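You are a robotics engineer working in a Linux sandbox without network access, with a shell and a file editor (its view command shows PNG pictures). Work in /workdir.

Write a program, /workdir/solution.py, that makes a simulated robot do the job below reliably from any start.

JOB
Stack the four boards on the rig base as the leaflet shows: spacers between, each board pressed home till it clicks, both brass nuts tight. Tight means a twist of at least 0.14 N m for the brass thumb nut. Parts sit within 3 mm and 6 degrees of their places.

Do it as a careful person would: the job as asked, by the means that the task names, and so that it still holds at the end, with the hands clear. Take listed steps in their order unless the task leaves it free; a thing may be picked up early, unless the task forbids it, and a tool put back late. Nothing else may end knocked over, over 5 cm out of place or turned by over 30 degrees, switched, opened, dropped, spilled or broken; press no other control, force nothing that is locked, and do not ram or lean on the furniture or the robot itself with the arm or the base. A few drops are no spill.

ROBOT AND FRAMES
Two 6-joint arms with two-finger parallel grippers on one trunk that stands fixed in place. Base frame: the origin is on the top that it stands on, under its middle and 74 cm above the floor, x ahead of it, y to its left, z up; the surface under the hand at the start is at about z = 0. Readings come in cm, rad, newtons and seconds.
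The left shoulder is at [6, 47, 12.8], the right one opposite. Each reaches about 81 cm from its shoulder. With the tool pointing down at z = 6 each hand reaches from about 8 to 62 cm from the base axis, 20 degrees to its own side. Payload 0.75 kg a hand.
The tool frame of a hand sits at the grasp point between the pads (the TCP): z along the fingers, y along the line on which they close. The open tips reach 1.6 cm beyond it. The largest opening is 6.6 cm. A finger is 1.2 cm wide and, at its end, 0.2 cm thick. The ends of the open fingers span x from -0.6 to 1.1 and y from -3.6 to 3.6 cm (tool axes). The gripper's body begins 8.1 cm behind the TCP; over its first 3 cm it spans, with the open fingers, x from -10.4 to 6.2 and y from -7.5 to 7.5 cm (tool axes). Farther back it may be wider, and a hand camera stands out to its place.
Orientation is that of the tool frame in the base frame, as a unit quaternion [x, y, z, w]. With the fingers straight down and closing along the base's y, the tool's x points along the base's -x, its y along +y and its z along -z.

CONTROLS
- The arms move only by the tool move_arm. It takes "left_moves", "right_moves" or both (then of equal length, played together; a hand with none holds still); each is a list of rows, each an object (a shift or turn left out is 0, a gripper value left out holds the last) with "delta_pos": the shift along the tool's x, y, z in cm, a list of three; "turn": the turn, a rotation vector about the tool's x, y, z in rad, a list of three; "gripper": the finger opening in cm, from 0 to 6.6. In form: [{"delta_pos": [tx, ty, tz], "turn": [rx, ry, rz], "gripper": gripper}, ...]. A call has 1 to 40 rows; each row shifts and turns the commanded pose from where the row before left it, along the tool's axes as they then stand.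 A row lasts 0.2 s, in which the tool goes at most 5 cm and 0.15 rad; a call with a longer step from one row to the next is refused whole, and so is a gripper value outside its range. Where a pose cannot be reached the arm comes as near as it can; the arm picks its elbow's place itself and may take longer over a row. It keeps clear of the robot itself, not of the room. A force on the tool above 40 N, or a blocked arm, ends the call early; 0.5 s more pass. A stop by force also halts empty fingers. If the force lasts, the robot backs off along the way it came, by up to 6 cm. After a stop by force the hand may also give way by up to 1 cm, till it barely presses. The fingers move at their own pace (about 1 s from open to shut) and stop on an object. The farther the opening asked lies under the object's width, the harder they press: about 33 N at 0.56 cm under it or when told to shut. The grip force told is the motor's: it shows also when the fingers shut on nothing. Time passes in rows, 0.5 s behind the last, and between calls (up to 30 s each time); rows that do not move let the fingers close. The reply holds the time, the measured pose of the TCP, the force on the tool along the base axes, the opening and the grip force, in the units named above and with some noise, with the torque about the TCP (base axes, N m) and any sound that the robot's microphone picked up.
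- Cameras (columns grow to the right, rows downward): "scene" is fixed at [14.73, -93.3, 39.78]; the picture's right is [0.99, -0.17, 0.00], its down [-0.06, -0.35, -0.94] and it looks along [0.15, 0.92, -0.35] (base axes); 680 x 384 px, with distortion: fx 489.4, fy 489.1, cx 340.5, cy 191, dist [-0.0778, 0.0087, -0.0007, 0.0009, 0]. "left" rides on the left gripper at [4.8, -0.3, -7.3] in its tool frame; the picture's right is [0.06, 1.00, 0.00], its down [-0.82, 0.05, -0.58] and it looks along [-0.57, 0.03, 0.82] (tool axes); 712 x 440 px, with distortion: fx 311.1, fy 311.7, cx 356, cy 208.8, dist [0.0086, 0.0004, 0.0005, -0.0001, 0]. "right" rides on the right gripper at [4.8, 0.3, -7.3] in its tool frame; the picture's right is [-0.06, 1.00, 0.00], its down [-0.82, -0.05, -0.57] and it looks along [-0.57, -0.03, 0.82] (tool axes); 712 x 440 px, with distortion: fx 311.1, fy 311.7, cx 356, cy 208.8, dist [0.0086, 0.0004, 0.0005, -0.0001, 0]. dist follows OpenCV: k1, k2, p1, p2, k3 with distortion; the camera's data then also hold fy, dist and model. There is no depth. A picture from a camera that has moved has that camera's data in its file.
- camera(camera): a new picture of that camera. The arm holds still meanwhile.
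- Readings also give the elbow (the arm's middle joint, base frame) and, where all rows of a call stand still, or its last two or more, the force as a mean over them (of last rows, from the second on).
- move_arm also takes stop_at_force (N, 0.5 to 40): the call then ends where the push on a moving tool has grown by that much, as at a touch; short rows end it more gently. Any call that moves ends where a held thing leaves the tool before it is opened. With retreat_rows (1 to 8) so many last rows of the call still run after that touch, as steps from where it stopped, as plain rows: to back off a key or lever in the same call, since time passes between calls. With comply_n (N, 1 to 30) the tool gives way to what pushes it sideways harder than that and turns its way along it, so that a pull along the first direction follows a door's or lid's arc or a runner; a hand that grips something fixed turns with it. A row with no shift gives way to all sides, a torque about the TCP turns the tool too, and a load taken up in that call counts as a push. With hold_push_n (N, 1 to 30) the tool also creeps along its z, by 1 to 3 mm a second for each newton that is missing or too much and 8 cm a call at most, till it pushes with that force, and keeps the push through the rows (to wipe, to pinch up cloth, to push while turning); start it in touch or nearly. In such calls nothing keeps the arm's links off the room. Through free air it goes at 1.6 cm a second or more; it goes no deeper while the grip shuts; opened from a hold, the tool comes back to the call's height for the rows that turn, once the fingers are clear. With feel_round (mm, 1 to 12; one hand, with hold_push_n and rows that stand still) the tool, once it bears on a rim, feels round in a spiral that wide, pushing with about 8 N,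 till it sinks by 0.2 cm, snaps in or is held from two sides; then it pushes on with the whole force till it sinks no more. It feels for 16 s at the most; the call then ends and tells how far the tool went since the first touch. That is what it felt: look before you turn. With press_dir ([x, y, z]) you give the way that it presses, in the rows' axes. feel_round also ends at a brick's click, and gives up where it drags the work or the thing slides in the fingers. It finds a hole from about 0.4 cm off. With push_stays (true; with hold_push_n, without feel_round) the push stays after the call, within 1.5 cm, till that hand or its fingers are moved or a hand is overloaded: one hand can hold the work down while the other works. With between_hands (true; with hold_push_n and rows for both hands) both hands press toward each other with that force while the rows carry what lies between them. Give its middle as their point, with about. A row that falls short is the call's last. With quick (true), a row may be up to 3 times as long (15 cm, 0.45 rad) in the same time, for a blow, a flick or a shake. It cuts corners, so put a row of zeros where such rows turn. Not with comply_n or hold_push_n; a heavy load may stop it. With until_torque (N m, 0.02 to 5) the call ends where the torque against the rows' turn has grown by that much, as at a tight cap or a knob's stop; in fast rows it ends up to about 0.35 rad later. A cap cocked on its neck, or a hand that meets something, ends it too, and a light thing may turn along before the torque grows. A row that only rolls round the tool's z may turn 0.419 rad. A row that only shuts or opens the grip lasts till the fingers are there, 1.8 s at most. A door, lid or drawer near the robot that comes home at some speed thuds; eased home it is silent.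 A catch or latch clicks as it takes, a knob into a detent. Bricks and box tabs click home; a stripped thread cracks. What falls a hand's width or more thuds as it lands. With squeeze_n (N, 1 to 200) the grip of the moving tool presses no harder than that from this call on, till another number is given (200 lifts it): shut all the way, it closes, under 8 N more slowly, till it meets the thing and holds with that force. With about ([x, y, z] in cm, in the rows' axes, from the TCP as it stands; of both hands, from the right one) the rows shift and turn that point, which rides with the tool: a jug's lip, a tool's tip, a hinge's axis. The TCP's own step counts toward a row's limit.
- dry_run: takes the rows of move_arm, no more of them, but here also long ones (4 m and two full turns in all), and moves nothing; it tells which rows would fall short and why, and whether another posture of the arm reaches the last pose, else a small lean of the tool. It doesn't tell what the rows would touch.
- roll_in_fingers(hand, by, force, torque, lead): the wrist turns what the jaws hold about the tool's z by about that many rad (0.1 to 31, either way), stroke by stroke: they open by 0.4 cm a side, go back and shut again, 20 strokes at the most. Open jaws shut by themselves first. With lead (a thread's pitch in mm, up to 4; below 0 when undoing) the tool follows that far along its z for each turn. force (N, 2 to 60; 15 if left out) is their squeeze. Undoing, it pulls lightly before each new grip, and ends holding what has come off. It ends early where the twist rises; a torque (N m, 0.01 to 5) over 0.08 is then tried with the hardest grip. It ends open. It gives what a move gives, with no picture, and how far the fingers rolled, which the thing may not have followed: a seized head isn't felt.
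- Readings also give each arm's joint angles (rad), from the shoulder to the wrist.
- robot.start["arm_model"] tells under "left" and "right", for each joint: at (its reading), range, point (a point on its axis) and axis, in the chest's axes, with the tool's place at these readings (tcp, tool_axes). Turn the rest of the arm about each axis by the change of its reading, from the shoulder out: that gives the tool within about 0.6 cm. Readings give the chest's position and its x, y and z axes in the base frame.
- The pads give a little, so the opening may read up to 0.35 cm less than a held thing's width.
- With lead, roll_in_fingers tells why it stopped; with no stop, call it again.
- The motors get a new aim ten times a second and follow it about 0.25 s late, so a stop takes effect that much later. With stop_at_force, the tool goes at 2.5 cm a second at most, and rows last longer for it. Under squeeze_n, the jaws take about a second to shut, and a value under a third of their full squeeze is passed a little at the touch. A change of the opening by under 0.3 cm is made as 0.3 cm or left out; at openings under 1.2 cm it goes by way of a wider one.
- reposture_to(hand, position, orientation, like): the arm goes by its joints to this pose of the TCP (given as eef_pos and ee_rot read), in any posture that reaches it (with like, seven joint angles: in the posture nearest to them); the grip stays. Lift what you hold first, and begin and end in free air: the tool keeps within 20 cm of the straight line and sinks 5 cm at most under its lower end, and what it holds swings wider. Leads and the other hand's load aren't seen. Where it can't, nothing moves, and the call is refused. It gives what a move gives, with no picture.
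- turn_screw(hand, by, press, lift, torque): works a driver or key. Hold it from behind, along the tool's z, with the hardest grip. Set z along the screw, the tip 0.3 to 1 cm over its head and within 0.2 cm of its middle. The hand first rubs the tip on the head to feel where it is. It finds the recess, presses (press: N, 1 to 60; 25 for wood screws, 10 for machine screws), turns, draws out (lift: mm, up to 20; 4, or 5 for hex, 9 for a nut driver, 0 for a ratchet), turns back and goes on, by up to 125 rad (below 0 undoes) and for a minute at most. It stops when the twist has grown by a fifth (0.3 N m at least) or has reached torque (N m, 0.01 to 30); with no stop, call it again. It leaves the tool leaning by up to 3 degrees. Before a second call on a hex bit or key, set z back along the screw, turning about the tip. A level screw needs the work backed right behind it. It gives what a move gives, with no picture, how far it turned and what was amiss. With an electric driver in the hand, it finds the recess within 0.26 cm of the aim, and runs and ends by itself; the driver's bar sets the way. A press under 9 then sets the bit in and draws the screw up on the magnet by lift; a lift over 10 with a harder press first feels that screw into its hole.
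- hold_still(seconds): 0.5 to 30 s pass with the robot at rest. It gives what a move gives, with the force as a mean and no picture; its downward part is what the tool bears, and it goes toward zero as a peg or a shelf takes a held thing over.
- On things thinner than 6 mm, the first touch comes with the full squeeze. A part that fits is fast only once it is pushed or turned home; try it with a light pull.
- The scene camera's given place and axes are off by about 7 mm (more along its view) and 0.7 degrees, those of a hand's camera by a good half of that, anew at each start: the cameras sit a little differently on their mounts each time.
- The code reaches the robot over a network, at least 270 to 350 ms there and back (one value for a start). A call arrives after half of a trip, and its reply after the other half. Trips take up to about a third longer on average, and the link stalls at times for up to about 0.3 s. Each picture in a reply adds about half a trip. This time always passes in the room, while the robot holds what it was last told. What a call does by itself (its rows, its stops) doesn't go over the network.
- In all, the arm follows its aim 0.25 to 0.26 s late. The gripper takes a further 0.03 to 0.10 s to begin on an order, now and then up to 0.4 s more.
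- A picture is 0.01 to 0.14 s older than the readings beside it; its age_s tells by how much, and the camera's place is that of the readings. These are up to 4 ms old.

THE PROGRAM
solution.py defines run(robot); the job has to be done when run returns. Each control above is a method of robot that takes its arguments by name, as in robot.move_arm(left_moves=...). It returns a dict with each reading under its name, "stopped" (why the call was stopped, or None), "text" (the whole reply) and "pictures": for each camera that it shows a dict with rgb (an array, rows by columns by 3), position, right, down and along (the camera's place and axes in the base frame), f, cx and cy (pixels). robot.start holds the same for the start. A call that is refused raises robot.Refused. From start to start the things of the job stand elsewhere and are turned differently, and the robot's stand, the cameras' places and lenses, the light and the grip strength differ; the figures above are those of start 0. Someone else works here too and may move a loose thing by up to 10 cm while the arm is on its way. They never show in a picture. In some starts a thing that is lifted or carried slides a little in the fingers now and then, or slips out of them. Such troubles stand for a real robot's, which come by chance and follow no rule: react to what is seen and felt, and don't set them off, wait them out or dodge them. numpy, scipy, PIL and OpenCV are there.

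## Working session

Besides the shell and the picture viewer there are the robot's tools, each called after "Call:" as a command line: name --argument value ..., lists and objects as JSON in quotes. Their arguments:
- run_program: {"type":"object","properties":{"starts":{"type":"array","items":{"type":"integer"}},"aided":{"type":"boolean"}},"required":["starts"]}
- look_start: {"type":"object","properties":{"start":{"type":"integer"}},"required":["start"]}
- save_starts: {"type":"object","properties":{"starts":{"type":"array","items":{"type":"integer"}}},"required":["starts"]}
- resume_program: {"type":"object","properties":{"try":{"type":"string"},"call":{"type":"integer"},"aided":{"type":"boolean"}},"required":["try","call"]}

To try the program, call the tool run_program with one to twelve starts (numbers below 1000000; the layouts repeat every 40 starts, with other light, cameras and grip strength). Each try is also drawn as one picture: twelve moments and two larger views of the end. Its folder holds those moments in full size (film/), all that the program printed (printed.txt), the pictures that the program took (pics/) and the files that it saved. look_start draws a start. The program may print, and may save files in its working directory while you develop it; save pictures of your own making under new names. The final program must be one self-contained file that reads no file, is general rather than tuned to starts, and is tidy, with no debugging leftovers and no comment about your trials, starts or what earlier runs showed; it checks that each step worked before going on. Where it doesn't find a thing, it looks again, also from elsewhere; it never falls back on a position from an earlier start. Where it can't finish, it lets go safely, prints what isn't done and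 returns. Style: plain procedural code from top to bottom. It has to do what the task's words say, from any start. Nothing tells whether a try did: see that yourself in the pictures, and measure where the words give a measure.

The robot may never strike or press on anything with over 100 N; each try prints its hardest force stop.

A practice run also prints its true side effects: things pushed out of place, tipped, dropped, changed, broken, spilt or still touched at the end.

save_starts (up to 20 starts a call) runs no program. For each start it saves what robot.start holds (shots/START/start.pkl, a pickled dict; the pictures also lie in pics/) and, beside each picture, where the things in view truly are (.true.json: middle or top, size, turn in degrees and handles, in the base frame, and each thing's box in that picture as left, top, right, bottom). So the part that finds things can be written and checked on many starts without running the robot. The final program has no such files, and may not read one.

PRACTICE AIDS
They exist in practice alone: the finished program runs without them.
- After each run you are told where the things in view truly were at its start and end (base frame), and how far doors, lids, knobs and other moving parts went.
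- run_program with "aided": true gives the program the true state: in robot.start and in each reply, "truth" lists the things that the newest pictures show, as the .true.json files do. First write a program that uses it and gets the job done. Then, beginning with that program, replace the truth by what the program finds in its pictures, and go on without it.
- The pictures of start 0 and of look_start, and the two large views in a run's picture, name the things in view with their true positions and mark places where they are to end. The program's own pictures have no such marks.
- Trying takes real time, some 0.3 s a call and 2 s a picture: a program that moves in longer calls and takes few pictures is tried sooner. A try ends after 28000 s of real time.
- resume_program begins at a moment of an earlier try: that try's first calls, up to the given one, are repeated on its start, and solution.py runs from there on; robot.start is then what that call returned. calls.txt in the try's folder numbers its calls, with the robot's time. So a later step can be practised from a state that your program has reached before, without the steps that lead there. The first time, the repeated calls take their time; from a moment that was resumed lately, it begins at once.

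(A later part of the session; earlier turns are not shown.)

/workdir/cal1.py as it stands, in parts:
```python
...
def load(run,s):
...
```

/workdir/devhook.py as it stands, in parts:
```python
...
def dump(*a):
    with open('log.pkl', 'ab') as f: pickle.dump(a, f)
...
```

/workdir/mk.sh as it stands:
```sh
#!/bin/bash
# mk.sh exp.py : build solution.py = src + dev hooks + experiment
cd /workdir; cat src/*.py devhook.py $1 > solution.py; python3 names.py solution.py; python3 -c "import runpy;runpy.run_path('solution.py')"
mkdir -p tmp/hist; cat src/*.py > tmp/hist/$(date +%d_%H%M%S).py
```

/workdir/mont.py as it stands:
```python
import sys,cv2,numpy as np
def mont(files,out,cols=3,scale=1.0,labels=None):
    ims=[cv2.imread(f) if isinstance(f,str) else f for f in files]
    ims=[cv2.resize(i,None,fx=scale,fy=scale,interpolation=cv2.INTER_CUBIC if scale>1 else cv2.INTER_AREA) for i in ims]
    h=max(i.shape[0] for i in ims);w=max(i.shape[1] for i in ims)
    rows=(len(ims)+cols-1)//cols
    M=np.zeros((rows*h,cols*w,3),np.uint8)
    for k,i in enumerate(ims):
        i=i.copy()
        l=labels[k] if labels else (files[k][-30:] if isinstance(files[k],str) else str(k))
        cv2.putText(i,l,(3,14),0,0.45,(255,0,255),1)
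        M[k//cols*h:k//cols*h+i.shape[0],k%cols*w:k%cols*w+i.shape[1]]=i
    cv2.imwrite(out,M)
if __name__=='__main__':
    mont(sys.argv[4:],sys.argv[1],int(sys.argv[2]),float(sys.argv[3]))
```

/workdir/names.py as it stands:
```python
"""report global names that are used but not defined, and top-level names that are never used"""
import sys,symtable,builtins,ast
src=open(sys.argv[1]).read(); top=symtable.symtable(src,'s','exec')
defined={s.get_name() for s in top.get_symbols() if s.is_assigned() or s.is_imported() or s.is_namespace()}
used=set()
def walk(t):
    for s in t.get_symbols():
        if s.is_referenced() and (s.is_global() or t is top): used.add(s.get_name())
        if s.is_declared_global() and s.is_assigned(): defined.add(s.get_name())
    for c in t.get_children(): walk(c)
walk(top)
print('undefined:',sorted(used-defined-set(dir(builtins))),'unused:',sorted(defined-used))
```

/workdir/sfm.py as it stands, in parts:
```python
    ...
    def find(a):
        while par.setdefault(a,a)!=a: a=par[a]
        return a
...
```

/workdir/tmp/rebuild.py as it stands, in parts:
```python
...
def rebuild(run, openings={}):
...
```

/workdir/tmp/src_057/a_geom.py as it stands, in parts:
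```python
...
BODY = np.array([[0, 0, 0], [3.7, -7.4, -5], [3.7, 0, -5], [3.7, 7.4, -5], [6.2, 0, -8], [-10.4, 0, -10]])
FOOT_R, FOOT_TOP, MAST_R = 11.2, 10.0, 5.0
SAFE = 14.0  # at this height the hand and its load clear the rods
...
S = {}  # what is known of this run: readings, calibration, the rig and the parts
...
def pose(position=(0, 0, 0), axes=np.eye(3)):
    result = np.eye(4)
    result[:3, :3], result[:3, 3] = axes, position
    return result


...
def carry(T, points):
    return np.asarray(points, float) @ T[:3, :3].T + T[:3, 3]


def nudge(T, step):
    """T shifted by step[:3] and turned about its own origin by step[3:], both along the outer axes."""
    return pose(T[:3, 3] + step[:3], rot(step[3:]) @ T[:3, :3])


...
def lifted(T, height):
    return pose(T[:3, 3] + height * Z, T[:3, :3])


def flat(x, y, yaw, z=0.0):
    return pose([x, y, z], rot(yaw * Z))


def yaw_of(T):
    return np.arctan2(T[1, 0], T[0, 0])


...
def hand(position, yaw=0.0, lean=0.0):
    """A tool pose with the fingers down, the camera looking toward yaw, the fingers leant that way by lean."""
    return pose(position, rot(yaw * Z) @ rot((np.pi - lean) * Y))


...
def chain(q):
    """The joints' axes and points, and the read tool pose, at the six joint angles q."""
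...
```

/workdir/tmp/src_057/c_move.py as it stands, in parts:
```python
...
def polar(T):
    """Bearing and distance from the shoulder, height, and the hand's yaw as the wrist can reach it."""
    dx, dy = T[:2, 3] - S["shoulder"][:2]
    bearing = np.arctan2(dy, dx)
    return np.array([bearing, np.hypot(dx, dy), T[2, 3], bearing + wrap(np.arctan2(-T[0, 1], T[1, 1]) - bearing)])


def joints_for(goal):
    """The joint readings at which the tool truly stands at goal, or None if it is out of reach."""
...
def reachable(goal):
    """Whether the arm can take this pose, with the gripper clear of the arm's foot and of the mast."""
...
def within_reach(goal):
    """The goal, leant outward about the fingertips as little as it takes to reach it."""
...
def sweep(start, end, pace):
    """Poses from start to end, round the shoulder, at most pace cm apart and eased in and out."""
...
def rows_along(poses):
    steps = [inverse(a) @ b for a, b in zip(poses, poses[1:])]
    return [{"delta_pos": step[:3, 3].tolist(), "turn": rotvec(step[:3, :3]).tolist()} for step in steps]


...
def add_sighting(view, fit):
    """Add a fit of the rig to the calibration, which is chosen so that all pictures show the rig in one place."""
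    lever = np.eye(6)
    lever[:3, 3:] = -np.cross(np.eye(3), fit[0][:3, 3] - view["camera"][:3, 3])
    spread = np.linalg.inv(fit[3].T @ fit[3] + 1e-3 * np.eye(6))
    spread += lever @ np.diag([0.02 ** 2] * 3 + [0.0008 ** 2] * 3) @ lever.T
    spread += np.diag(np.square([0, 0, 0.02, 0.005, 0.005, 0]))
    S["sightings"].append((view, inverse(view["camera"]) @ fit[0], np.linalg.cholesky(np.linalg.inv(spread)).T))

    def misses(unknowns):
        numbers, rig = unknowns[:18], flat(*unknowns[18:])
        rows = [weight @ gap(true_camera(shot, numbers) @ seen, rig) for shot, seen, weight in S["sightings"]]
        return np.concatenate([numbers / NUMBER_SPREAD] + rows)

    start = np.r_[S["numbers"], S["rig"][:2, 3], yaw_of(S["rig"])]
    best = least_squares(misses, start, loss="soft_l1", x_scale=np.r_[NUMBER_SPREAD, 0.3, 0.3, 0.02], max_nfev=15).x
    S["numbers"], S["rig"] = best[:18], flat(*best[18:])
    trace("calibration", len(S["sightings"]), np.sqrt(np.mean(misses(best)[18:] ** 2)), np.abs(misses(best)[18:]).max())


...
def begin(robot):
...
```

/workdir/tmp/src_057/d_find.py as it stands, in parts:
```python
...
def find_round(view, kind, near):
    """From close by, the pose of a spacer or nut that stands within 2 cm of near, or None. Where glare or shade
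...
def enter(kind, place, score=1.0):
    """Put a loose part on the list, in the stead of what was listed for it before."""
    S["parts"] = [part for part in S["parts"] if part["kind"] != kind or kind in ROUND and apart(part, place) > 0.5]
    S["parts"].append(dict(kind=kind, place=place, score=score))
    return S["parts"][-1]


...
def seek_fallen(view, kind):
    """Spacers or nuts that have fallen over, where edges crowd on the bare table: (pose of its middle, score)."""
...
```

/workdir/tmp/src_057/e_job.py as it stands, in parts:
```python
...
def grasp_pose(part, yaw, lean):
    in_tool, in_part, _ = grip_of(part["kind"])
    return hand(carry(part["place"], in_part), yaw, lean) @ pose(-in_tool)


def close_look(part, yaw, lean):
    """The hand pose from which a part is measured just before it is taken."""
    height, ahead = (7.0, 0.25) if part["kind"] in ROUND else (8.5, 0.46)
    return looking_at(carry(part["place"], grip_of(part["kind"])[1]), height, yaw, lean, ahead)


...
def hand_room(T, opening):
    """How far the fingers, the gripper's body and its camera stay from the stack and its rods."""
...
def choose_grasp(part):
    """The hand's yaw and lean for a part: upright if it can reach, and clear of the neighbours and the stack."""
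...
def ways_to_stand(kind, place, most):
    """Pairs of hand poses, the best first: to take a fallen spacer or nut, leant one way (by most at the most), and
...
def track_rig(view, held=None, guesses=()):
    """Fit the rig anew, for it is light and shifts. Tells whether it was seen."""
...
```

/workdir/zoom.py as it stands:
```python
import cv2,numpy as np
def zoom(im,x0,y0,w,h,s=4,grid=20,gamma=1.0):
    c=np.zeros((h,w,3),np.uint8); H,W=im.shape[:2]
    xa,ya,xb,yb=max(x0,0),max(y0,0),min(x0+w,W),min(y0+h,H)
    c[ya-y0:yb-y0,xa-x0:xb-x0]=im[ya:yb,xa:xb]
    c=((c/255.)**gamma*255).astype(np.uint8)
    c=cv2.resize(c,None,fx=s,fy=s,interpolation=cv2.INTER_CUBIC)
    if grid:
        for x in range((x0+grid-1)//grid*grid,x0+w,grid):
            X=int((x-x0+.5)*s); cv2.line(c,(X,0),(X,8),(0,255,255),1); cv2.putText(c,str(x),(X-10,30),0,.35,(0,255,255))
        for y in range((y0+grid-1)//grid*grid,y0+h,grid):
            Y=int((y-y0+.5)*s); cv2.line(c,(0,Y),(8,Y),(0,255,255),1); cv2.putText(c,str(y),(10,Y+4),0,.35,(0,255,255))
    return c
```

View /workdir/tmp/m1.png

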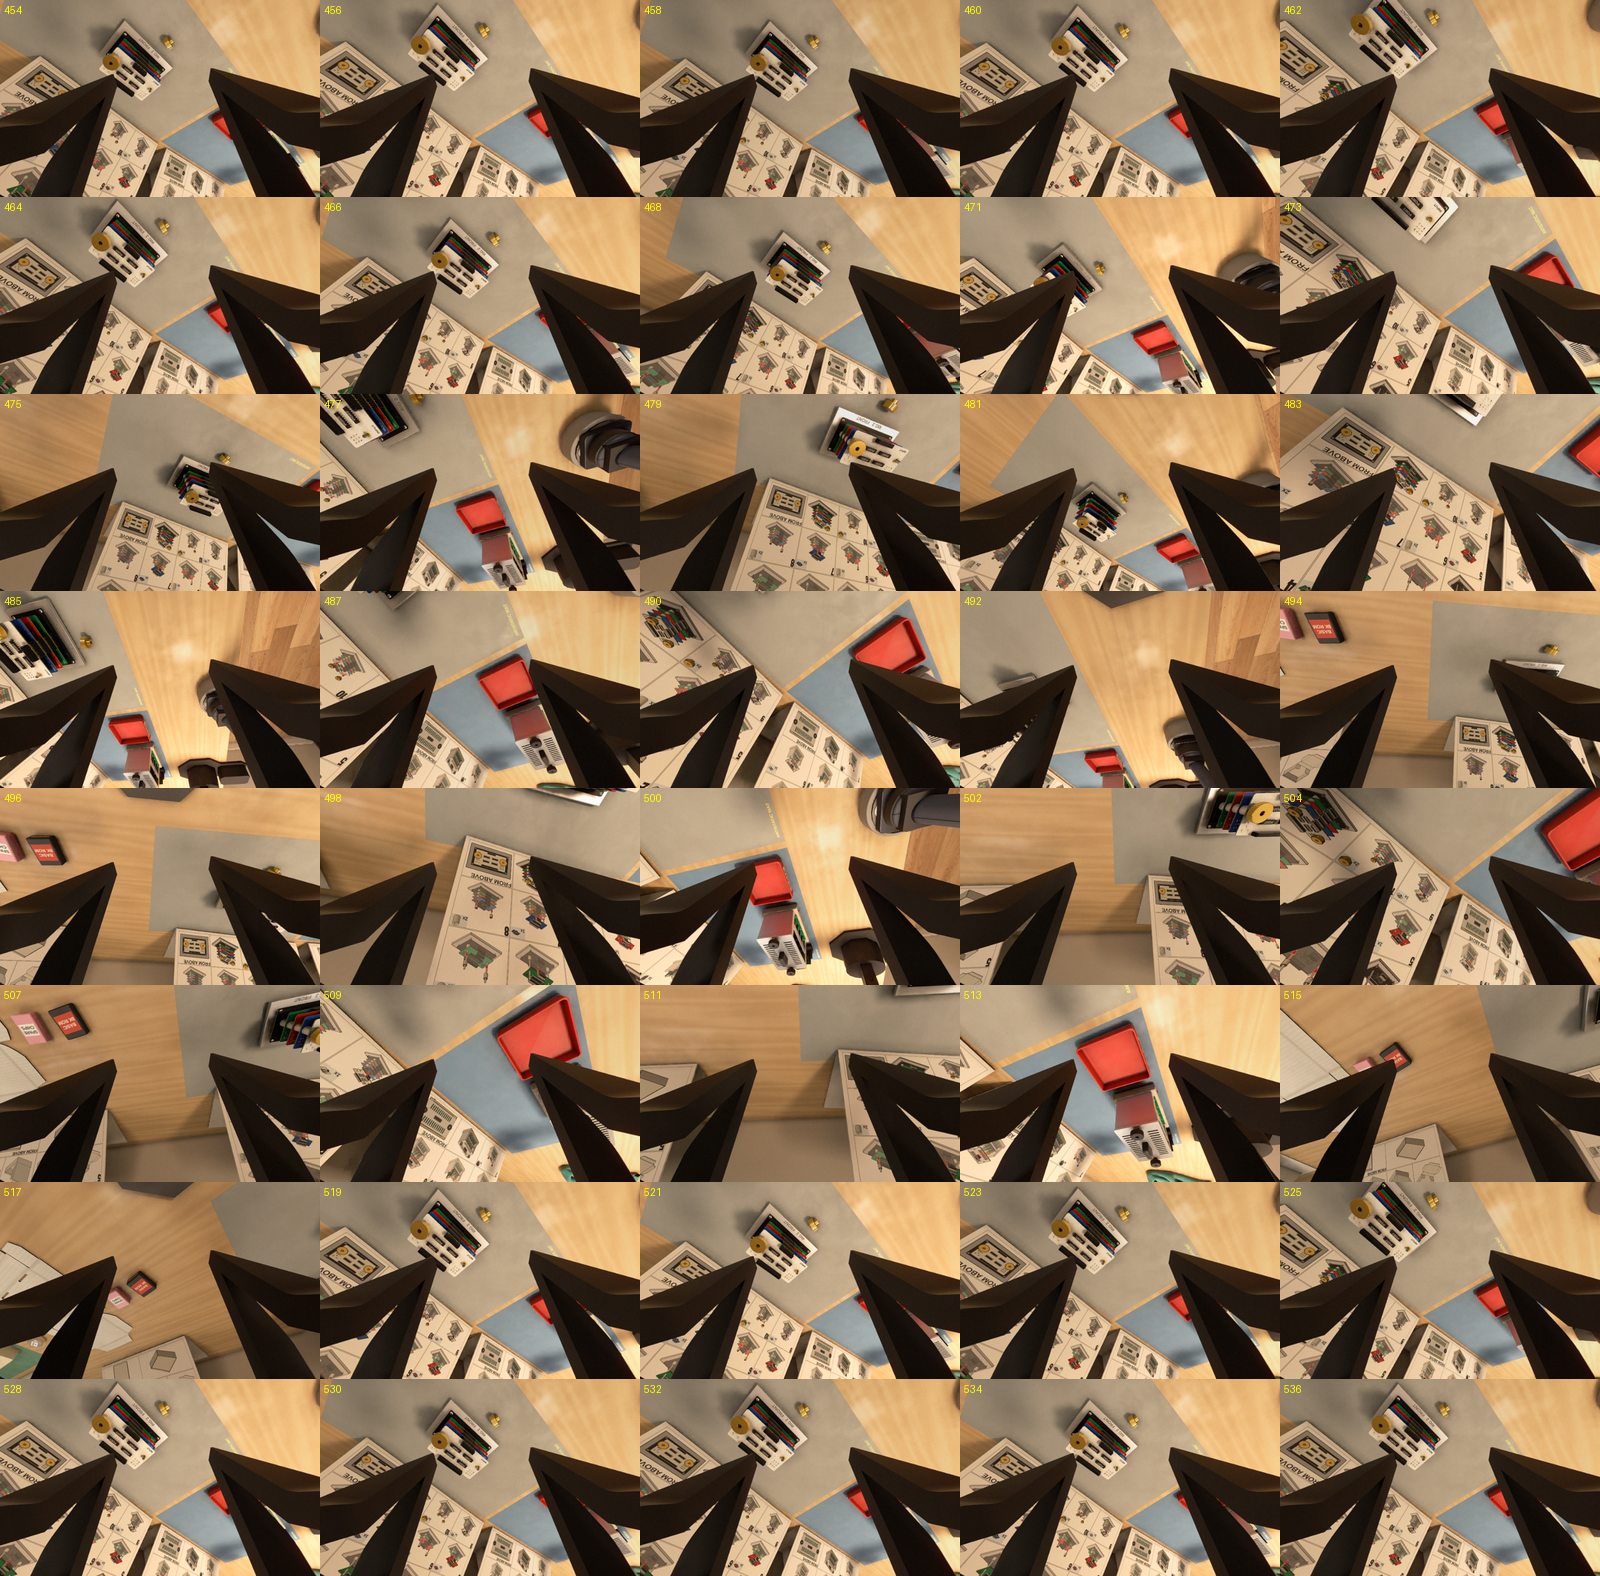

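Call:
save_starts --starts '[4090,4418]'

```text
shots/4090: start.pkl, pics/000_scene.true.json, pics/000_right.true.json, pics/000_left.true.json
shots/4418: start.pkl, pics/000_scene.true.json, pics/000_right.true.json, pics/000_left.true.json
```

```bash
cd /workdir && cat dev.py | head -40; cat > tmp/t4090.py <<'EOF'
import sys; sys.path.insert(0,'/workdir'); sys.path.insert(0,'/workdir/tmp')
from rebuild import *
view_of, ns = rebuild('058_start4090')
S['level'] = 4
v = view_of(456); track_rig(v); print(S['rig'][:3,3], yaw_of(S['rig']))
pickle.dump({k: x for k, x in S.items() if k not in ('reply','sightings')}, open('tmp/S4090.pkl','wb'))
for n in (454, 456, 458, 460, 462):
    v = view_of(n)
    for place, score in seek_fallen(v, 'nut'):
        print(n, place[:3,3].round(2), place[:3,2].round(2), round(score,2))
v = view_of(456); place = seek_fallen(v, 'nut')[0][0]
opening = 4.3
ways = list(ways_to_stand('nut', place, 0.6))
for g, r in ways[::2][:12] + ways[-10:]:
    def rep(T):
        ww = [T @ pose(back * np.array([-0.6, 0, -1])) for back in (0, 2, 4)]
        return np.round([hand_room(U, opening) for U in ww],1), [int(reachable(lifted(T,h))) for h in (0,1.9,2.5)]
    print(np.round(polar(g)[3],2), g[:3,2].round(2), rep(g), rep(r))
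EOF
OMP_NUM_THREADS=1 python3 tmp/t4090.py
```

```text
import glob,pickle,json,sys,os,time
for f in sorted(glob.glob('/workdir/src/*.py')): exec(open(f).read())
from scipy.spatial.transform import Rotation as Rot
np.set_printoptions(suppress=True,linewidth=200,precision=2)
from mont import mont
from zoom import zoom
def cam_of(p):
    u,_,vt=np.linalg.svd(np.stack([p['right'],p['down'],p['along']],1)); return pose(p['position'],u@vt)
def tool_of(r): return pose(r['right_eef_pos'],Rot.from_quat(r['right_ee_rot']).as_matrix())
def bgr(a): return np.clip(a[:,:,::-1],0,255).astype(np.uint8).copy()
def loadlog(d):
    L=[]
    with open(d+'/log.pkl','rb') as f:
        while True:
            try: L.append(pickle.load(f))
            except EOFError: break
    return L
def views_of(L,final=True):
    """views with the run's final calibration"""
    last=[e for e in L if e[0]=='state']
    V=[]
    for e in L:
        if e[0]=='view':
            v=dict(e[2]); v['rgb']=cv2.imdecode(v['rgb'],1).astype(np.float32); v['n']=e[1]; v['tag']=e[3]; v['S']=e[4]
            S.update(e[4])
            if final and last:
                S.update(last[-1][2]); v['camera']=true_camera(v,S['numbers']); v['tool']=correction(v['links'],S['numbers'])@v['given']@inverse(S['mount'])
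            v['clear']=clear_of_fingers(v,5); V.append(v)
    return V
def draw(im,v,pts,col=(255,0,255),r=1,off=(0,0),s=1):
    for u in project(v,v['camera'],np.atleast_2d(pts)):
        u=(u-off+.5)*s-.5
        if np.abs(u).max()<5000: cv2.circle(im,(int(round(u[0]*16)),int(round(u[1]*16))),int(r*16),col,-1,cv2.LINE_AA,4)
def own_of(L):
    """transform from true base coordinates to the run's own, and the first calibrated state"""
    st=next(e[4] if e[0]=='view' else e[2] for e in L if e[0]=='view' and e[4]['calibrated'] or e[0]=='state' and e[2].get('calibrated'))
    t=next(t for e in L if e[0]=='call' for t in e[4].get('truth') or [] if t['name']=='rig base')
    return st['rig']@inverse(flat(*t['centre'][:2],np.radians(t['yaw']+90))),st
[ 35.67 -21.68   0.  ] 0.006603236339597649
454 [ 28.09 -19.82   1.18] [ 0.98 -0.17  0.  ] 0.85
456 [ 28.02 -19.89   1.18] [ 0.98 -0.17  0.  ] 0.88
458 [ 28.04 -19.71   1.18] [ 0.98 -0.17  0.  ] 0.87
460 [ 27.99 -19.82   1.18] [ 0.98 -0.17  0.  ] 0.89
462 [ 28.07 -19.77   1.18] [ 0.98 -0.17  0.  ] 0.9
-0.17 [-0.56  0.1  -0.83] (array([-3.4, -1.8, -1.9]), [1, 1, 1]) (array([3.8, 4.1, 4.4]), [1, 1, 1])
-0.17 [-0.56  0.1  -0.83] (array([-3.4, -1.8, -1.9]), [1, 1, 1]) (array([0.8, 1.2, 1.8]), [1, 1, 1])
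-0.17 [-0.56  0.1  -0.83] (array([-3.4, -1.8, -1.9]), [1, 1, 1]) (array([-0.5, -0.1,  0.4]), [1, 1, 1])
-0.17 [-0.56  0.1  -0.83] (array([-3.4, -1.8, -1.9]), [1, 1, 1]) (array([-2.7, -2.8, -1.6]), [1, 1, 1])
-0.17 [-0.56  0.1  -0.83] (array([-3.4, -1.8, -1.9]), [1, 1, 1]) (array([-2.8, -2.5, -2.2]), [0, 0, 0])
-0.17 [-0.56  0.1  -0.83] (array([-3.4, -1.8, -1.9]), [1, 1, 1]) (array([-3.3, -3.2, -1.9]), [1, 1, 1])
-0.17 [-0.2   0.03 -0.98] (array([-1.2, -0.7, -1.2]), [1, 1, 1]) (array([3.8, 4.1, 4.4]), [1, 1, 1])
-0.17 [-0.2   0.03 -0.98] (array([-1.2, -0.7, -1.2]), [1, 1, 1]) (array([0.8, 1.2, 1.8]), [1, 1, 1])
-0.17 [-0.2   0.03 -0.98] (array([-1.2, -0.7, -1.2]), [1, 1, 1]) (array([-0.5, -0.1,  0.4]), [1, 1, 1])
-0.17 [-0.2   0.03 -0.98] (array([-1.2, -0.7, -1.2]), [1, 1, 1]) (array([-2.7, -2.8, -1.6]), [1, 1, 1])
-0.17 [-0.2   0.03 -0.98] (array([-1.2, -0.7, -1.2]), [1, 1, 1]) (array([-2.8, -2.5, -2.2]), [0, 0, 0])
-0.17 [-0.2   0.03 -0.98] (array([-1.2, -0.7, -1.2]), [1, 1, 1]) (array([-3.3, -3.2, -1.9]), [1, 1, 1])
1.4 [ 0.  0. -1.] (array([-1.7, -1.3, -1. ]), [1, 1, 1]) (array([3.6, 3.4, 3.4]), [1, 1, 1])
-1.75 [-0. -0. -1.] (array([-1.8, -1.3, -0.4]), [1, 1, 1]) (array([3.9, 4.1, 4.3]), [1, 1, 1])
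1.4 [ 0.05  0.29 -0.96] (array([-1.7, -1.2, -0.5]), [1, 1, 1]) (array([4.1, 4. , 4.5]), [1, 1, 1])
-1.75 [-0.05 -0.29 -0.96] (array([-1.7, -1.9, -0.8]), [1, 1, 1]) (array([3.4, 3.5, 3.6]), [1, 1, 1])
1.4 [-0.05 -0.29 -0.96] (array([-1.8, -1.5, -1.1]), [1, 1, 1]) (array([3.2, 2.9, 2.6]), [1, 1, 1])
-1.75 [ 0.05  0.29 -0.96] (array([-1.4, -1.1, -0.4]), [1, 1, 1]) (array([4.4, 4.7, 5. ]), [1, 1, 1])
1.4 [ 0.1   0.56 -0.83] (array([-1.3, -0.8, -0.5]), [1, 1, 1]) (array([4.6, 4.7, 4.7]), [1, 1, 1])
-1.75 [-0.1  -0.56 -0.83] (array([-1.8, -1.7, -1. ]), [1, 1, 1]) (array([3., 3., 3.]), [1, 1, 1])
1.4 [-0.1  -0.56 -0.83] (array([-1.8, -1.2,  0.1]), [1, 1, 1]) (array([2.8, 2.6, 2.8]), [1, 1, 1])
-1.75 [ 0.1   0.56 -0.83] (array([-1.2, -0.7, -0.3]), [1, 1, 1]) (array([4.8, 5.2, 5.6]), [1, 1, 1])
```

```bash
cd /workdir && grep -n "def fly" -A 12 src/*.py && grep -n "def ways_to_stand" -A 16 src/*.py | cut -c1-170 && cat > exp/e22.py <<'EOF'

def run(robot):
    global ROBOT
    ROBOT = robot
    begin(robot); S['rig'] = flat(35.5, -17, 0)
    def over(T, R):
        bearing, distance, height, _ = polar(T); o = max(R - distance, 0)
        return within_reach(nudge(T, np.r_[o * np.cos(bearing), o * np.sin(bearing), SAFE - height, 0, 0, 0]))
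    def test(goals):
        path, marks = [S['read']], []
        for k, g in enumerate(goals):
            s = sweep(path[-1], g, 4.0)
            if k == 0: s = s[2::3][:-1] + s[-1:]
            path += s; marks += [k] * len(s)
        t = robot.dry_run(right_moves=rows_along(path)[:40])['text']
        if 'every row' in t: return '.'
        import re
        rows = [int(r) for r in re.findall(r'row (\d+)', t)]
        return ''.join(sorted({str(marks[min(r, len(marks)) - 1]) for r in rows})) or t[:80]
    out = []
    for kind in ('spacer',):
      for d in (11.7, 12.3, 13, 14, 15.5, 17.5):
        for b in (-0.4, 0.65, 1.2):
            line = f'{kind} d{d} b{b}: '
            for dy in (-1.0, -0.4, 0, 0.4, 1.0):
                part = dict(kind=kind, place=flat(*(S['shoulder'][:2] + d * np.array([np.cos(b), np.sin(b)])), 0), score=1)
                yaw = b + dy
                for lean in sorted(np.arange(-0.5, 0.71, 0.1), key=abs):
                    g = grasp_pose(part, yaw, lean)
                    if reachable(g) and reachable(lifted(g, 2.5)): break
                else:
                    line += f' [{dy} none]'; continue
                c = within_reach(close_look(part, yaw, lean))
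                res = [test([over(c, R), c, lifted(g, 1.9), g, lifted(g, 2.5), over(lifted(g, 2.5), R), hand([30, -26, 14])]) for R in (0, 18)]
                line += f' [{dy} l{lean:.1f} ' + '/'.join(res) + ']'
            print(line)
EOF
./mk.sh exp/e22.py
```

```text
src/c_move.py:132:def fly(robot, goal, opening=None):
src/c_move.py-133-    """Go to a true pose by way of a height at which the hand and its load clear the rods."""
src/c_move.py-134-    for _ in range(3):
src/c_move.py-135-        way = [within_reach(lifted(T, SAFE - T[2, 3])) for T in (tool(), goal) if T[2, 3] < SAFE - 0.5]
src/c_move.py-136-        if travel(robot, way + [goal], opening=opening):
src/c_move.py-137-            return
src/c_move.py-138-        if tool()[2, 3] > SAFE - 0.5:  # from the middle of its reach the arm has a better way
src/c_move.py-139-            creep(robot, pose([26, -26, SAFE + 2], tool()[:3, :3]), 2.5)
src/c_move.py-140-    raise Failed("the arm was stopped on its way")
src/c_move.py-141-
src/c_move.py-142-
src/c_move.py-143-def creep(robot, goal, pace=1.5, **options):
src/c_move.py-144-    """A short, straight move to a true pose, with allowance for the friction in each joint that turns about."""
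src/e_job.py:79:def ways_to_stand(kind, place, most):
src/e_job.py-80-    """Pairs of hand poses, the best first: to take a fallen spacer or nut, leant one way (by most at the most), and
src/e_job.py-81-    to set it down, leant the other way. The last ones only take it by its ends to where there is more room."""
src/e_job.py-82-    heading, tilt = np.arctan2(place[1, 2], place[0, 2]), np.arccos(place[2, 2])
src/e_job.py-83-    grip = pose([-0.42, 0, min(0.8, place[2, 3] - 0.16) - TIP])
src/e_job.py-84-    standing = [*place[:2, 3], (ROUND[kind]["high"] + ROUND[kind]["hem"]) / 2 + 0.2]
src/e_job.py-85-    ways = [(heading, 1), (heading + np.pi, -1)] + [(heading, -1), (heading + np.pi, 1)] * (kind == "spacer")
src/e_job.py-86-    if tilt > 3:  # upside down, it can be taken from any side; this turn lays it on its edge, the next stands it up
src/e_job.py-87-        ways = product(polar(place)[0] + np.array([0, 0.8, -0.8, 1.6, -1.6]), (1, -1))
src/e_job.py-88-    for lean, turn, (yaw, way) in product((min(tilt / 2, most), 0.2), (0, 1, -1, 2, -2, 3), ways):
src/e_job.py-89-        yield (hand(place[:3, 3], yaw, -way * lean) @ grip,
src/e_job.py-90-               hand(standing, yaw + turn, way * min(tilt - lean, 0.68)) @ grip)
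src/e_job.py-91-    for lean, yaw in product((0, 0.3, -0.3, 0.6, -0.6), (heading + np.pi / 2, heading - np.pi / 2)):
src/e_job.py-92-        yield hand(place[:3, 3], yaw, lean) @ grip, hand(free_spot() + (place[2, 3] + 0.15) * Z, yaw, lean) @ grip
src/e_job.py-93-
src/e_job.py-94-
src/e_job.py-95-def has_room(T, opening):
undefined: [] unused: ['copy', 'own', 'restore', 'time']
```

Call:
run_program --starts '[4418]' --aided true

```text
start 4418: the program ran to its end; ended at 48 s after 108 calls; force stops 0; side effects: none; picture: runs/061_start4418/film.png
truly, at the start (base frame, cm): nylon spacer middle [20.7, -22.0, 0.8], turned -64.0 degrees; nylon spacer middle [19.9, -34.2, 0.8], turned -122.0 degrees; nylon spacer middle [14.9, -20.8, 0.8], turned 165.0 degrees; nylon spacer middle [20.6, -38.1, 0.8], turned -58.0 degrees; nylon spacer middle [17.0, -8.0, 0.8], turned -21.0 degrees; nylon spacer middle [16.0, -39.5, 0.8], turned -78.0 degrees; nylon spacer middle [16.2, -12.7, 0.8], turned -111.0 degrees; nylon spacer middle [34.7, -53.4, 0.8], turned -51.0 degrees; green rig board middle [37.7, -42.1, 1.1], turned -77.0 degrees; red rig board middle [28.2, -7.8, 1.1], turned -76.0 degrees; blue rig board middle [28.3, -41.5, 1.1], turned -99.0 degrees; white rig board middle [38.8, -10.8, 1.1], turned -92.0 degrees; brass thumb nut middle [16.8, -27.7, 0.9], turned -100.0 degrees; brass thumb nut middle [20.9, -29.4, 0.9], turned -90.0 degrees; thumb nut middle [23.0, 31.2, 11.4], turned -90.0 degrees; leaflet middle [57.0, -32.4, 13.3], turned -84.0 degrees
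truly, at the end (base frame, cm): nylon spacer middle [20.7, -22.0, 0.8], turned -64.0 degrees; nylon spacer middle [19.9, -34.2, 0.8], turned -122.0 degrees; nylon spacer middle [14.9, -20.8, 0.8], turned 165.0 degrees; nylon spacer middle [20.6, -38.1, 0.8], turned -58.0 degrees; nylon spacer middle [17.0, -8.0, 0.8], turned -21.0 degrees; nylon spacer middle [16.0, -39.5, 0.8], turned -78.0 degrees; nylon spacer middle [16.2, -12.7, 0.8], turned -111.0 degrees; nylon spacer middle [34.7, -53.4, 0.8], turned -51.0 degrees; green rig board middle [37.7, -42.1, 1.1], turned -77.0 degrees; red rig board middle [28.2, -7.8, 1.1], turned -76.0 degrees; blue rig board middle [28.3, -41.5, 1.1], turned -99.0 degrees; white rig board middle [38.8, -10.8, 1.1], turned -92.0 degrees; brass thumb nut middle [16.8, -27.7, 0.9], turned -100.0 degrees; brass thumb nut middle [20.9, -29.4, 0.9], turned -90.0 degrees; thumb nut middle [23.0, 31.2, 11.4], turned -90.0 degrees; leaflet middle [57.0, -32.4, 13.3], turned -84.0 degrees
spacer d11.7 b-0.4:  [-1.0 none] [-0.4 none] [0 l-0.5 5/.] [0.4 none] [1.0 none]
spacer d11.7 b0.65:  [-1.0 none] [-0.4 none] [0 l-0.5 ./.] [0.4 none] [1.0 none]
spacer d11.7 b1.2:  [-1.0 none] [-0.4 none] [0 l-0.5 ./.] [0.4 none] [1.0 none]
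spacer d12.3 b-0.4:  [-1.0 none] [-0.4 l-0.5 2/2] [0 l-0.4 ./.] [0.4 l-0.5 5/.] [1.0 none]
spacer d12.3 b0.65:  [-1.0 none] [-0.4 l-0.5 2/2] [0 l-0.4 ./.] [0.4 l-0.5 2/2] [1.0 none]
spacer d12.3 b1.2:  [-1.0 none] [-0.4 l-0.5 2/2] [0 l-0.4 ./.] [0.4 l-0.5 ./.] [1.0 none]
spacer d13 b-0.4:  [-1.0 none] [-0.4 l-0.4 4/4] [0 l-0.3 ./.] [0.4 l-0.4 ./.] [1.0 none]
spacer d13 b0.65:  [-1.0 none] [-0.4 l-0.4 ./.] [0 l-0.3 ./.] [0.4 l-0.4 ./.] [1.0 none]
spacer d13 b1.2:  [-1.0 none] [-0.4 l-0.4 ./.] [0 l-0.3 ./.] [0.4 l-0.4 ./.] [1.0 none]
spacer d14 b-0.4:  [-1.0 none] [-0.4 l-0.3 ./.] [0 l-0.3 ./.] [0.4 l-0.3 ./.] [1.0 none]
spacer d14 b0.65:  [-1.0 none] [-0.4 l-0.3 ./.] [0 l-0.3 ./.] [0.4 l-0.3 ./.] [1.0 none]
spacer d14 b1.2:  [-1.0 none] [-0.4 l-0.3 ./.] [0 l-0.3 ./.] [0.4 l-0.3 ./.] [1.0 none]
spacer d15.5 b-0.4:  [-1.0 none] [-0.4 l-0.1 ./.] [0 l-0.2 ./.] [0.4 l-0.1 ./.] [1.0 none]
spacer d15.5 b0.65:  [-1.0 none] [-0.4 l-0.1 ./.] [0 l-0.2 ./.] [0.4 l-0.1 ./.] [1.0 none]
spacer d15.5 b1.2:  [-1.0 none] [-0.4 l-0.1 ./.] [0 l-0.2 ./.] [0.4 l-0.1 ./.] [1.0 none]
spacer d17.5 b-0.4:  [-1.0 l-0.4 ./.] [-0.4 l-0.0 ./.] [0 l-0.0 ./.] [0.4 l-0.0 ./.] [1.0 l-0.4 ./.]
spacer d17.5 b0.65:  [-1.0 l-0.4 ./.] [-0.4 l-0.0 ./.] [0 l-0.0 ./.] [0.4 l-0.0 ./.] [1.0 l-0.4 ./.]
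spacer d17.5 b1.2:  [-1.0 l-0.4 ./.] [-0.4 l-0.0 ./.] [0 l-0.0 ./.] [0.4 l-0.0 ./.] [1.0 l-0.4 ./.]
```

```bash
cd /workdir && cp tmp/final_057.py solution.py
```

```text
(no output)
```

```bash
cd /workdir && cat > exp/e23.py <<'EOF'

def run(robot):
    global ROBOT
    ROBOT = robot
    begin(robot); S['rig'] = flat(35.5, -17, 0)
    rng = np.random.default_rng(0); out = []
    while len(out) < 700:
        d, b, dy, lean, h = rng.uniform(11, 16), rng.uniform(-0.6, 1.5), rng.uniform(-0.8, 0.8), rng.uniform(-0.65, 0.0), rng.choice([0, 1.9, 2.5, 5.0])
        part = dict(kind='spacer', place=flat(*(S['shoulder'][:2] + d * np.array([np.cos(b), np.sin(b)])), 0), score=1)
        g = lifted(grasp_pose(part, b + dy, lean), h)
        q = joints_for(g)
        if q is None: continue
        points = carry(chain(q)[2], BODY); ff = np.hypot(*(points[:, :2] - S['shoulder'][:2]).T)
        m = (ff + np.maximum(points[:, 2] - FOOT_TOP, 0))[1:].min()
        if not 10.6 < m < 13 or ff[0] < 11.5: continue
        out_ = nudge(g, np.r_[8 * np.cos(b), 8 * np.sin(b), 0, 0, 0, 0])
        path = [S['read'], hand([*out_[:2, 3], 16], b + dy, lean), out_, g]
        t = robot.dry_run(right_moves=rows_along(path))['text']
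        out.append((d, b, dy, lean, h, g, q, 'every row' in t, t))
    pickle.dump(out, open('foot.pkl', 'wb')); print(sum(o[7] for o in out), len(out), [o[8] for o in out if not o[7]][:2])
EOF
./mk.sh exp/e23.py
cat > tmp/t4418.py <<'EOF'
import sys; sys.path.insert(0,'/workdir'); sys.path.insert(0,'/workdir/tmp')
from rebuild import *
view_of, ns = rebuild('058_start4418', {205: 2.5, 197: 2.5})
S['level'] = 2; print(S['numbers'].round(3), S['rig'][:3,3])
v = view_of(197); place = find_round(v, 'spacer', flat(16, -39.5, 0)); print(place[:3,3], polar(place))
S['parts'] = [dict(kind='blue', place=flat(28.3,-41.5,-0.15,1.26), score=1)]
part = enter('spacer', place); print(choose_grasp(part)); b = polar(place)[0]
for dy in (-0.2, 0, 0.2, 0.4):
    for lean in (-0.3, -0.4, -0.5):
        r = []
        for h in (0, 2.5):
            g = lifted(grasp_pose(part, b + dy, lean), h); q = joints_for(g)
            if q is None: r.append(None); continue
            points = carry(chain(q)[2], BODY); ff = np.hypot(*(points[:, :2] - S['shoulder'][:2]).T)
            r.append((ff + np.maximum(points[:, 2] - FOOT_TOP, 0)).round(1))
        print(dy, lean, r)
EOF
OMP_NUM_THREADS=1 python3 tmp/t4418.py
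```

```text
undefined: [] unused: ['copy', 'own', 'restore', 'time']
[ 0.    0.   -0.    0.02  0.    0.01 -0.28  0.02  0.89 -0.   -0.    0.   -0.   -0.   -0.   -0.01  0.01 -0.  ] [ 30.42 -26.58   0.  ]
[ 16.02 -39.2    0.  ] [ 0.66 12.7   0.    0.  ]
(np.float64(1.0618288069848307), np.float64(-0.5))
-0.2 -0.3 [array([13.3, 12.4, 11.2, 14.4, 11. , 26.1]), array([13.3, 12.6, 11.3, 14.5, 13.5, 26.8])]
-0.2 -0.4 [array([13.3, 13. , 11.9, 14.9, 12.2, 26.7]), array([13.3, 13.3, 12.1, 15. , 14.7, 26.7])]
-0.2 -0.5 [array([13.4, 13.6, 12.6, 15.5, 13.4, 27.2]), array([13.4, 13.9, 12.8, 15.6, 15.9, 27.3])]
0 -0.3 [array([13.3, 13.8, 11.3, 13.1, 11. , 26.2]), array([13.3, 14. , 11.4, 13.1, 13.5, 26.9])]
0 -0.4 [array([13.4, 14.4, 11.9, 13.7, 12.3, 26.9]), array([13.4, 14.7, 12.1, 13.8, 14.8, 26.9])]
0 -0.5 [array([13.5, 15. , 12.6, 14.3, 13.4, 27.4]), array([13.5, 15.3, 12.9, 14.4, 15.9, 27.4])]
0.2 -0.3 [array([13.3, 15.2, 11.4, 11.7, 11.1, 26. ]), array([13.3, 15.4, 11.5, 11.7, 13.6, 26.7])]
0.2 -0.4 [array([13.4, 15.7, 12. , 12.3, 12.4, 26.7]), array([13.4, 16. , 12.2, 12.5, 14.9, 26.7])]
0.2 -0.5 [array([13.5, 16.2, 12.7, 13. , 13.5, 27.2]), array([13.5, 16.6, 12.9, 13.1, 16. , 27.2])]
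0.4 -0.3 [array([13.3, 16.4, 11.5, 10.2, 11.4, 25.6]), array([13.3, 16.6, 11.6, 10.3, 13.9, 26.3])]
0.4 -0.4 [array([13.4, 16.8, 12.1, 10.9, 12.6, 26.3]), array([13.4, 17.2, 12.4, 11.1, 15.1, 26.3])]
0.4 -0.5 [array([13.5, 17.3, 12.7, 11.6, 13.7, 26.8]), array([13.5, 17.7, 13. , 11.8, 16.2, 26.8])]
```

Call:
run_program --starts '[4418]' --aided true

```text
start 4418: the program ran to its end; ended at 285 s after 700 calls; force stops 0; side effects: none; picture: runs/062_start4418/film.png
truly, at the start (base frame, cm): nylon spacer middle [20.7, -22.0, 0.8], turned -64.0 degrees; nylon spacer middle [19.9, -34.2, 0.8], turned -122.0 degrees; nylon spacer middle [14.9, -20.8, 0.8], turned 165.0 degrees; nylon spacer middle [20.6, -38.1, 0.8], turned -58.0 degrees; nylon spacer middle [17.0, -8.0, 0.8], turned -21.0 degrees; nylon spacer middle [16.0, -39.5, 0.8], turned -78.0 degrees; nylon spacer middle [16.2, -12.7, 0.8], turned -111.0 degrees; nylon spacer middle [34.7, -53.4, 0.8], turned -51.0 degrees; green rig board middle [37.7, -42.1, 1.1], turned -77.0 degrees; red rig board middle [28.2, -7.8, 1.1], turned -76.0 degrees; blue rig board middle [28.3, -41.5, 1.1], turned -99.0 degrees; white rig board middle [38.8, -10.8, 1.1], turned -92.0 degrees; brass thumb nut middle [16.8, -27.7, 0.9], turned -100.0 degrees; brass thumb nut middle [20.9, -29.4, 0.9], turned -90.0 degrees; thumb nut middle [23.0, 31.2, 11.4], turned -90.0 degrees; leaflet middle [57.0, -32.4, 13.3], turned -84.0 degrees
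truly, at the end (base frame, cm): nylon spacer middle [20.7, -22.0, 0.8], turned -64.0 degrees; nylon spacer middle [19.9, -34.2, 0.8], turned -122.0 degrees; nylon spacer middle [14.9, -20.8, 0.8], turned 165.0 degrees; nylon spacer middle [20.6, -38.1, 0.8], turned -58.0 degrees; nylon spacer middle [17.0, -8.0, 0.8], turned -21.0 degrees; nylon spacer middle [16.0, -39.5, 0.8], turned -78.0 degrees; nylon spacer middle [16.2, -12.7, 0.8], turned -111.0 degrees; nylon spacer middle [34.7, -53.4, 0.8], turned -51.0 degrees; green rig board middle [37.7, -42.1, 1.1], turned -77.0 degrees; red rig board middle [28.2, -7.8, 1.1], turned -76.0 degrees; blue rig board middle [28.3, -41.5, 1.1], turned -99.0 degrees; white rig board middle [38.8, -10.8, 1.1], turned -92.0 degrees; brass thumb nut middle [16.8, -27.7, 0.9], turned -100.0 degrees; brass thumb nut middle [20.9, -29.4, 0.9], turned -90.0 degrees; thumb nut middle [23.0, 31.2, 11.4], turned -90.0 degrees; leaflet middle [57.0, -32.4, 13.3], turned -84.0 degrees
578 700 ["right hand would fall short: row 3 (row 3: the arm would meet the robot's body; short by 0.5 cm and 0.0 rad; no clear posture reaches the last pose from here; it does with the tool turned by [-0.105, 0.209, 0.105] rad about the base axes)", "right hand would fall short: row 3 (row 3: the arm would meet the robot's body; short by 1.6 cm and 0.0 rad; no clear posture reaches the last pose from here)"]
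```

```bash
cd /workdir && cp tmp/final_057.py solution.py; ls runs | tail -2
```

```text
061_start4418
062_start4418
```

```bash
cd /workdir && cat > tmp/foot.py <<'EOF'
import sys; sys.path.insert(0,'/workdir')
import dev; from dev import *
class R: pass
R.start = pickle.load(open('/workdir/shots/4418/start.pkl','rb')); begin(R)
D = pickle.load(open('runs/062_start4418/foot.pkl','rb'))
ok = np.array([d[7] for d in D]); P = np.array([carry(chain(d[6])[2], BODY) for d in D])
ff = np.hypot(*(P[..., :2] - S['shoulder'][:2]).transpose(2,0,1)); m = ff + np.maximum(P[..., 2] - FOOT_TOP, 0)
old = (m.min(1) > FOOT_R) & (ff[:,0] > FOOT_R + 1.2)
print('old: accepted', old.sum(), 'bad', (old & ~ok).sum())
for k in np.where(old & ~ok)[0]:
    d = D[k]; print(np.round(d[:5],2), m[k,:5].round(1), P[k,:5,2].round(1), d[8][d[8].find('short by'):][:16], d[8][28:36])
for R_ in (11.2, 11.5, 11.8, 12.0, 12.2):
    for top in (10, 12, 14):
        m = ff + np.maximum(P[..., 2] - top, 0); a = (m[:,1:].min(1) > R_) & (ff[:,0] > 12.4)
        print(R_, top, a.sum(), (a & ~ok).sum(), end=' | ')
    print()
EOF
OMP_NUM_THREADS=1 python3 tmp/foot.py
```

```text
old: accepted 457 bad 38
[12.61  1.07 -0.44 -0.41  2.5 ] [13.3 11.3 12.3 17.  15.1] [ 4.2 10.3 10.3 10.3 14. ] short by 0.5 cm   row 3 (
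[11.81  1.19  0.52 -0.4   5.  ] [12.5 19.1 13.9 12.4 16.7] [ 6.7 12.7 12.7 12.7 16.5] short by 0.5 cm   row 3 (
[12.33 -0.59  0.35 -0.21  5.  ] [12.9 17.6 13.  12.6 14.9] [ 6.8 12.5 12.5 12.5 16. ] short by 0.4 cm   row 3 (
[12.37  1.37 -0.76 -0.53  5.  ] [13.  12.  15.3 21.1 18.7] [ 6.6 12.8 12.8 12.8 16.6] short by 1.1 cm   row 3 (
[11.91  1.04 -0.37 -0.28  5.  ] [12.6 12.8 13.2 17.8 15.3] [ 6.8 12.6 12.6 12.6 16.2] short by 0.9 cm   row 3 (
[11.91  0.39  0.79 -0.64  5.  ] [12.6 21.1 15.3 12.1 19. ] [ 6.5 12.7 12.7 12.7 16.6] short by 2.5 cm   row 3 (
[12.61  0.42 -0.63 -0.28  5.  ] [13.2 11.4 14.1 19.8 16.5] [ 6.8 12.6 12.6 12.6 16.2] short by 0.5 cm   row 3 (
[11.75 -0.34 -0.2  -0.5   2.5 ] [12.6 12.8 12.  15.4 15.1] [ 4.1 10.3 10.3 10.3 14.1] short by 0.7 cm   row 3 (
[11.87  0.22  0.28 -0.64  2.5 ] [12.8 16.6 13.  13.2 16.7] [ 4.  10.2 10.2 10.2 14.1] short by 0.8 cm   row 3 (
[11.94  0.2   0.26 -0.06  5.  ] [12.4 15.7 11.3 11.8 12.3] [ 6.9 12.1 12.1 12.1 15.3] short by 0.7 cm   row 3 (
[11.81  0.73 -0.48 -0.38  5.  ] [12.5 12.6 13.8 18.8 16.5] [ 6.7 12.7 12.7 12.7 16.4] short by 1.4 cm   row 3 (
[13.59 -0.26 -0.67 -0.63  2.5 ] [14.3 11.8 14.5 19.8 18.2] [ 4.  10.2 10.2 10.2 14.1] short by 0.5 cm   row 3 (
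[13.3  -0.   -0.51 -0.1   5.  ] [13.8 11.2 13.3 18.8 14.8] [ 6.9 12.2 12.2 12.2 15.5] short by 0.4 cm   row 3 (
[13.5  -0.4  -0.57 -0.21  5.  ] [14.  11.9 14.4 20.  16.5] [ 6.8 12.5 12.5 12.5 16. ] short by 0.4 cm   row 3 (
[11.64  0.44  0.08 -0.58  2.5 ] [12.5 15.  12.4 14.  15.9] [ 4.  10.3 10.3 10.3 14.1] short by 0.4 cm   row 3 (
[11.82  1.23 -0.52 -0.27  5.  ] [12.4 11.4 13.1 18.4 15.3] [ 6.8 12.6 12.6 12.6 16.1] short by 1.5 cm   row 3 (
[13.    0.09 -0.7  -0.5   5.  ] [13.7 12.8 15.8 21.4 19.1] [ 6.6 12.8 12.8 12.8 16.6] short by 0.4 cm   row 3 (
[11.67 -0.07  0.37 -0.45  2.5 ] [12.4 15.9 11.6 11.3 14.5] [ 4.2 10.3 10.3 10.3 14.1] short by 0.6 cm   row 3 (
[12.07  0.38 -0.52 -0.27  5.  ] [12.7 11.7 13.4 18.7 15.7] [ 6.8 12.6 12.6 12.6 16.2] short by 0.4 cm   row 3 (
[12.74 -0.36 -0.75 -0.58  5.  ] [13.4 12.7 15.9 21.6 19.5] [ 6.5 12.8 12.8 12.8 16.6] short by 1.6 cm   row 3 (
[12.1   1.45  0.32 -0.55  2.5 ] [12.9 16.5 12.7 12.6 16. ] [ 4.1 10.3 10.3 10.3 14.1] short by 0.4 cm   row 3 (
[12.35  0.48 -0.56 -0.44  5.  ] [13.  12.9 14.8 20.  17.8] [ 6.7 12.8 12.8 12.8 16.6] short by 0.7 cm   row 3 (
[11.81 -0.07 -0.42 -0.27  5.  ] [12.4 12.2 13.  17.9 15.2] [ 6.8 12.6 12.6 12.6 16.2] short by 1.1 cm   row 3 (
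[11.92  1.22 -0.49 -0.55  2.5 ] [12.7 11.3 12.5 17.2 15.9] [ 4.1 10.3 10.3 10.3 14.1] short by 1.1 cm   row 3 (
[12.16  0.77 -0.71 -0.46  5.  ] [12.8 11.8 14.7 20.5 17.9] [ 6.6 12.8 12.8 12.8 16.6] short by 1.9 cm   row 3 (
[12.83 -0.51  0.55 -0.58  2.5 ] [13.6 18.5 13.6 11.8 17.1] [ 4.  10.3 10.3 10.3 14.1] short by 0.5 cm   row 3 (
[11.97  0.1  -0.75 -0.64  5.  ] [12.7 12.4 15.4 21.1 19.1] [ 6.5 12.7 12.7 12.7 16.6] short by 1.5 cm   row 3 (
[12.77  0.68  0.5  -0.49  2.5 ] [13.5 17.8 13.  11.5 16.2] [ 4.1 10.3 10.3 10.3 14.1] short by 0.4 cm   row 3 (
[12.8   1.01 -0.5  -0.61  1.9 ] [13.6 12.  13.5 18.1 16.7] [ 3.4  9.6  9.6  9.6 13.5] short by 0.4 cm   row 3 (
[11.97 -0.05 -0.54 -0.63  0.  ] [12.8 11.2 12.7 17.5 14.1] [ 1.5  7.7  7.7  7.7 11.6] short by 0.6 cm   row 3 (
[12.77  0.26  0.6  -0.27  5.  ] [13.3 19.8 14.2 11.7 16.5] [ 6.8 12.6 12.6 12.6 16.2] short by 1.0 cm   row 3 (
[11.99  1.38 -0.44 -0.49  2.5 ] [12.8 11.3 12.2 16.8 15.3] [ 4.1 10.3 10.3 10.3 14.1] short by 0.5 cm   row 3 (
[12.1   0.42  0.37 -0.57  2.5 ] [12.9 16.9 12.8 12.4 16.2] [ 4.1 10.3 10.3 10.3 14.1] short by 0.9 cm   row 3 (
[12.38  0.62  0.72 -0.47  5.  ] [13.  20.8 15.  11.9 18.2] [ 6.6 12.8 12.8 12.8 16.6] short by 1.6 cm   row 3 (
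[12.64 -0.13 -0.79 -0.51  5.  ] [13.3 11.9 15.5 21.4 18.8] [ 6.6 12.8 12.8 12.8 16.6] short by 1.5 cm   row 3 (
[12.06  1.32 -0.33 -0.58  2.5 ] [12.9 12.7 12.8 16.7 16.3] [ 4.1 10.3 10.3 10.3 14.1] short by 0.4 cm   row 3 (
[12.88  1.3  -0.66 -0.47  5.  ] [13.5 12.8 15.5 21.  18.6] [ 6.6 12.8 12.8 12.8 16.6] short by 0.5 cm   row 3 (
[11.68  0.49  0.34 -0.5   1.9 ] [12.5 15.8 11.7 11.5 14.5] [ 3.5  9.7  9.7  9.7 13.5] short by 0.9 cm   row 3 (
11.2 10 457 38 | 11.2 12 307 12 | 11.2 14 243 10 | 
11.5 10 381 28 | 11.5 12 251 10 | 11.5 14 185 8 | 
11.8 10 319 22 | 11.8 12 186 6 | 11.8 14 127 6 | 
12.0 10 272 19 | 12.0 12 142 6 | 12.0 14 90 4 | 
12.2 10 208 15 | 12.2 12 98 3 | 12.2 14 60 2 | 
```

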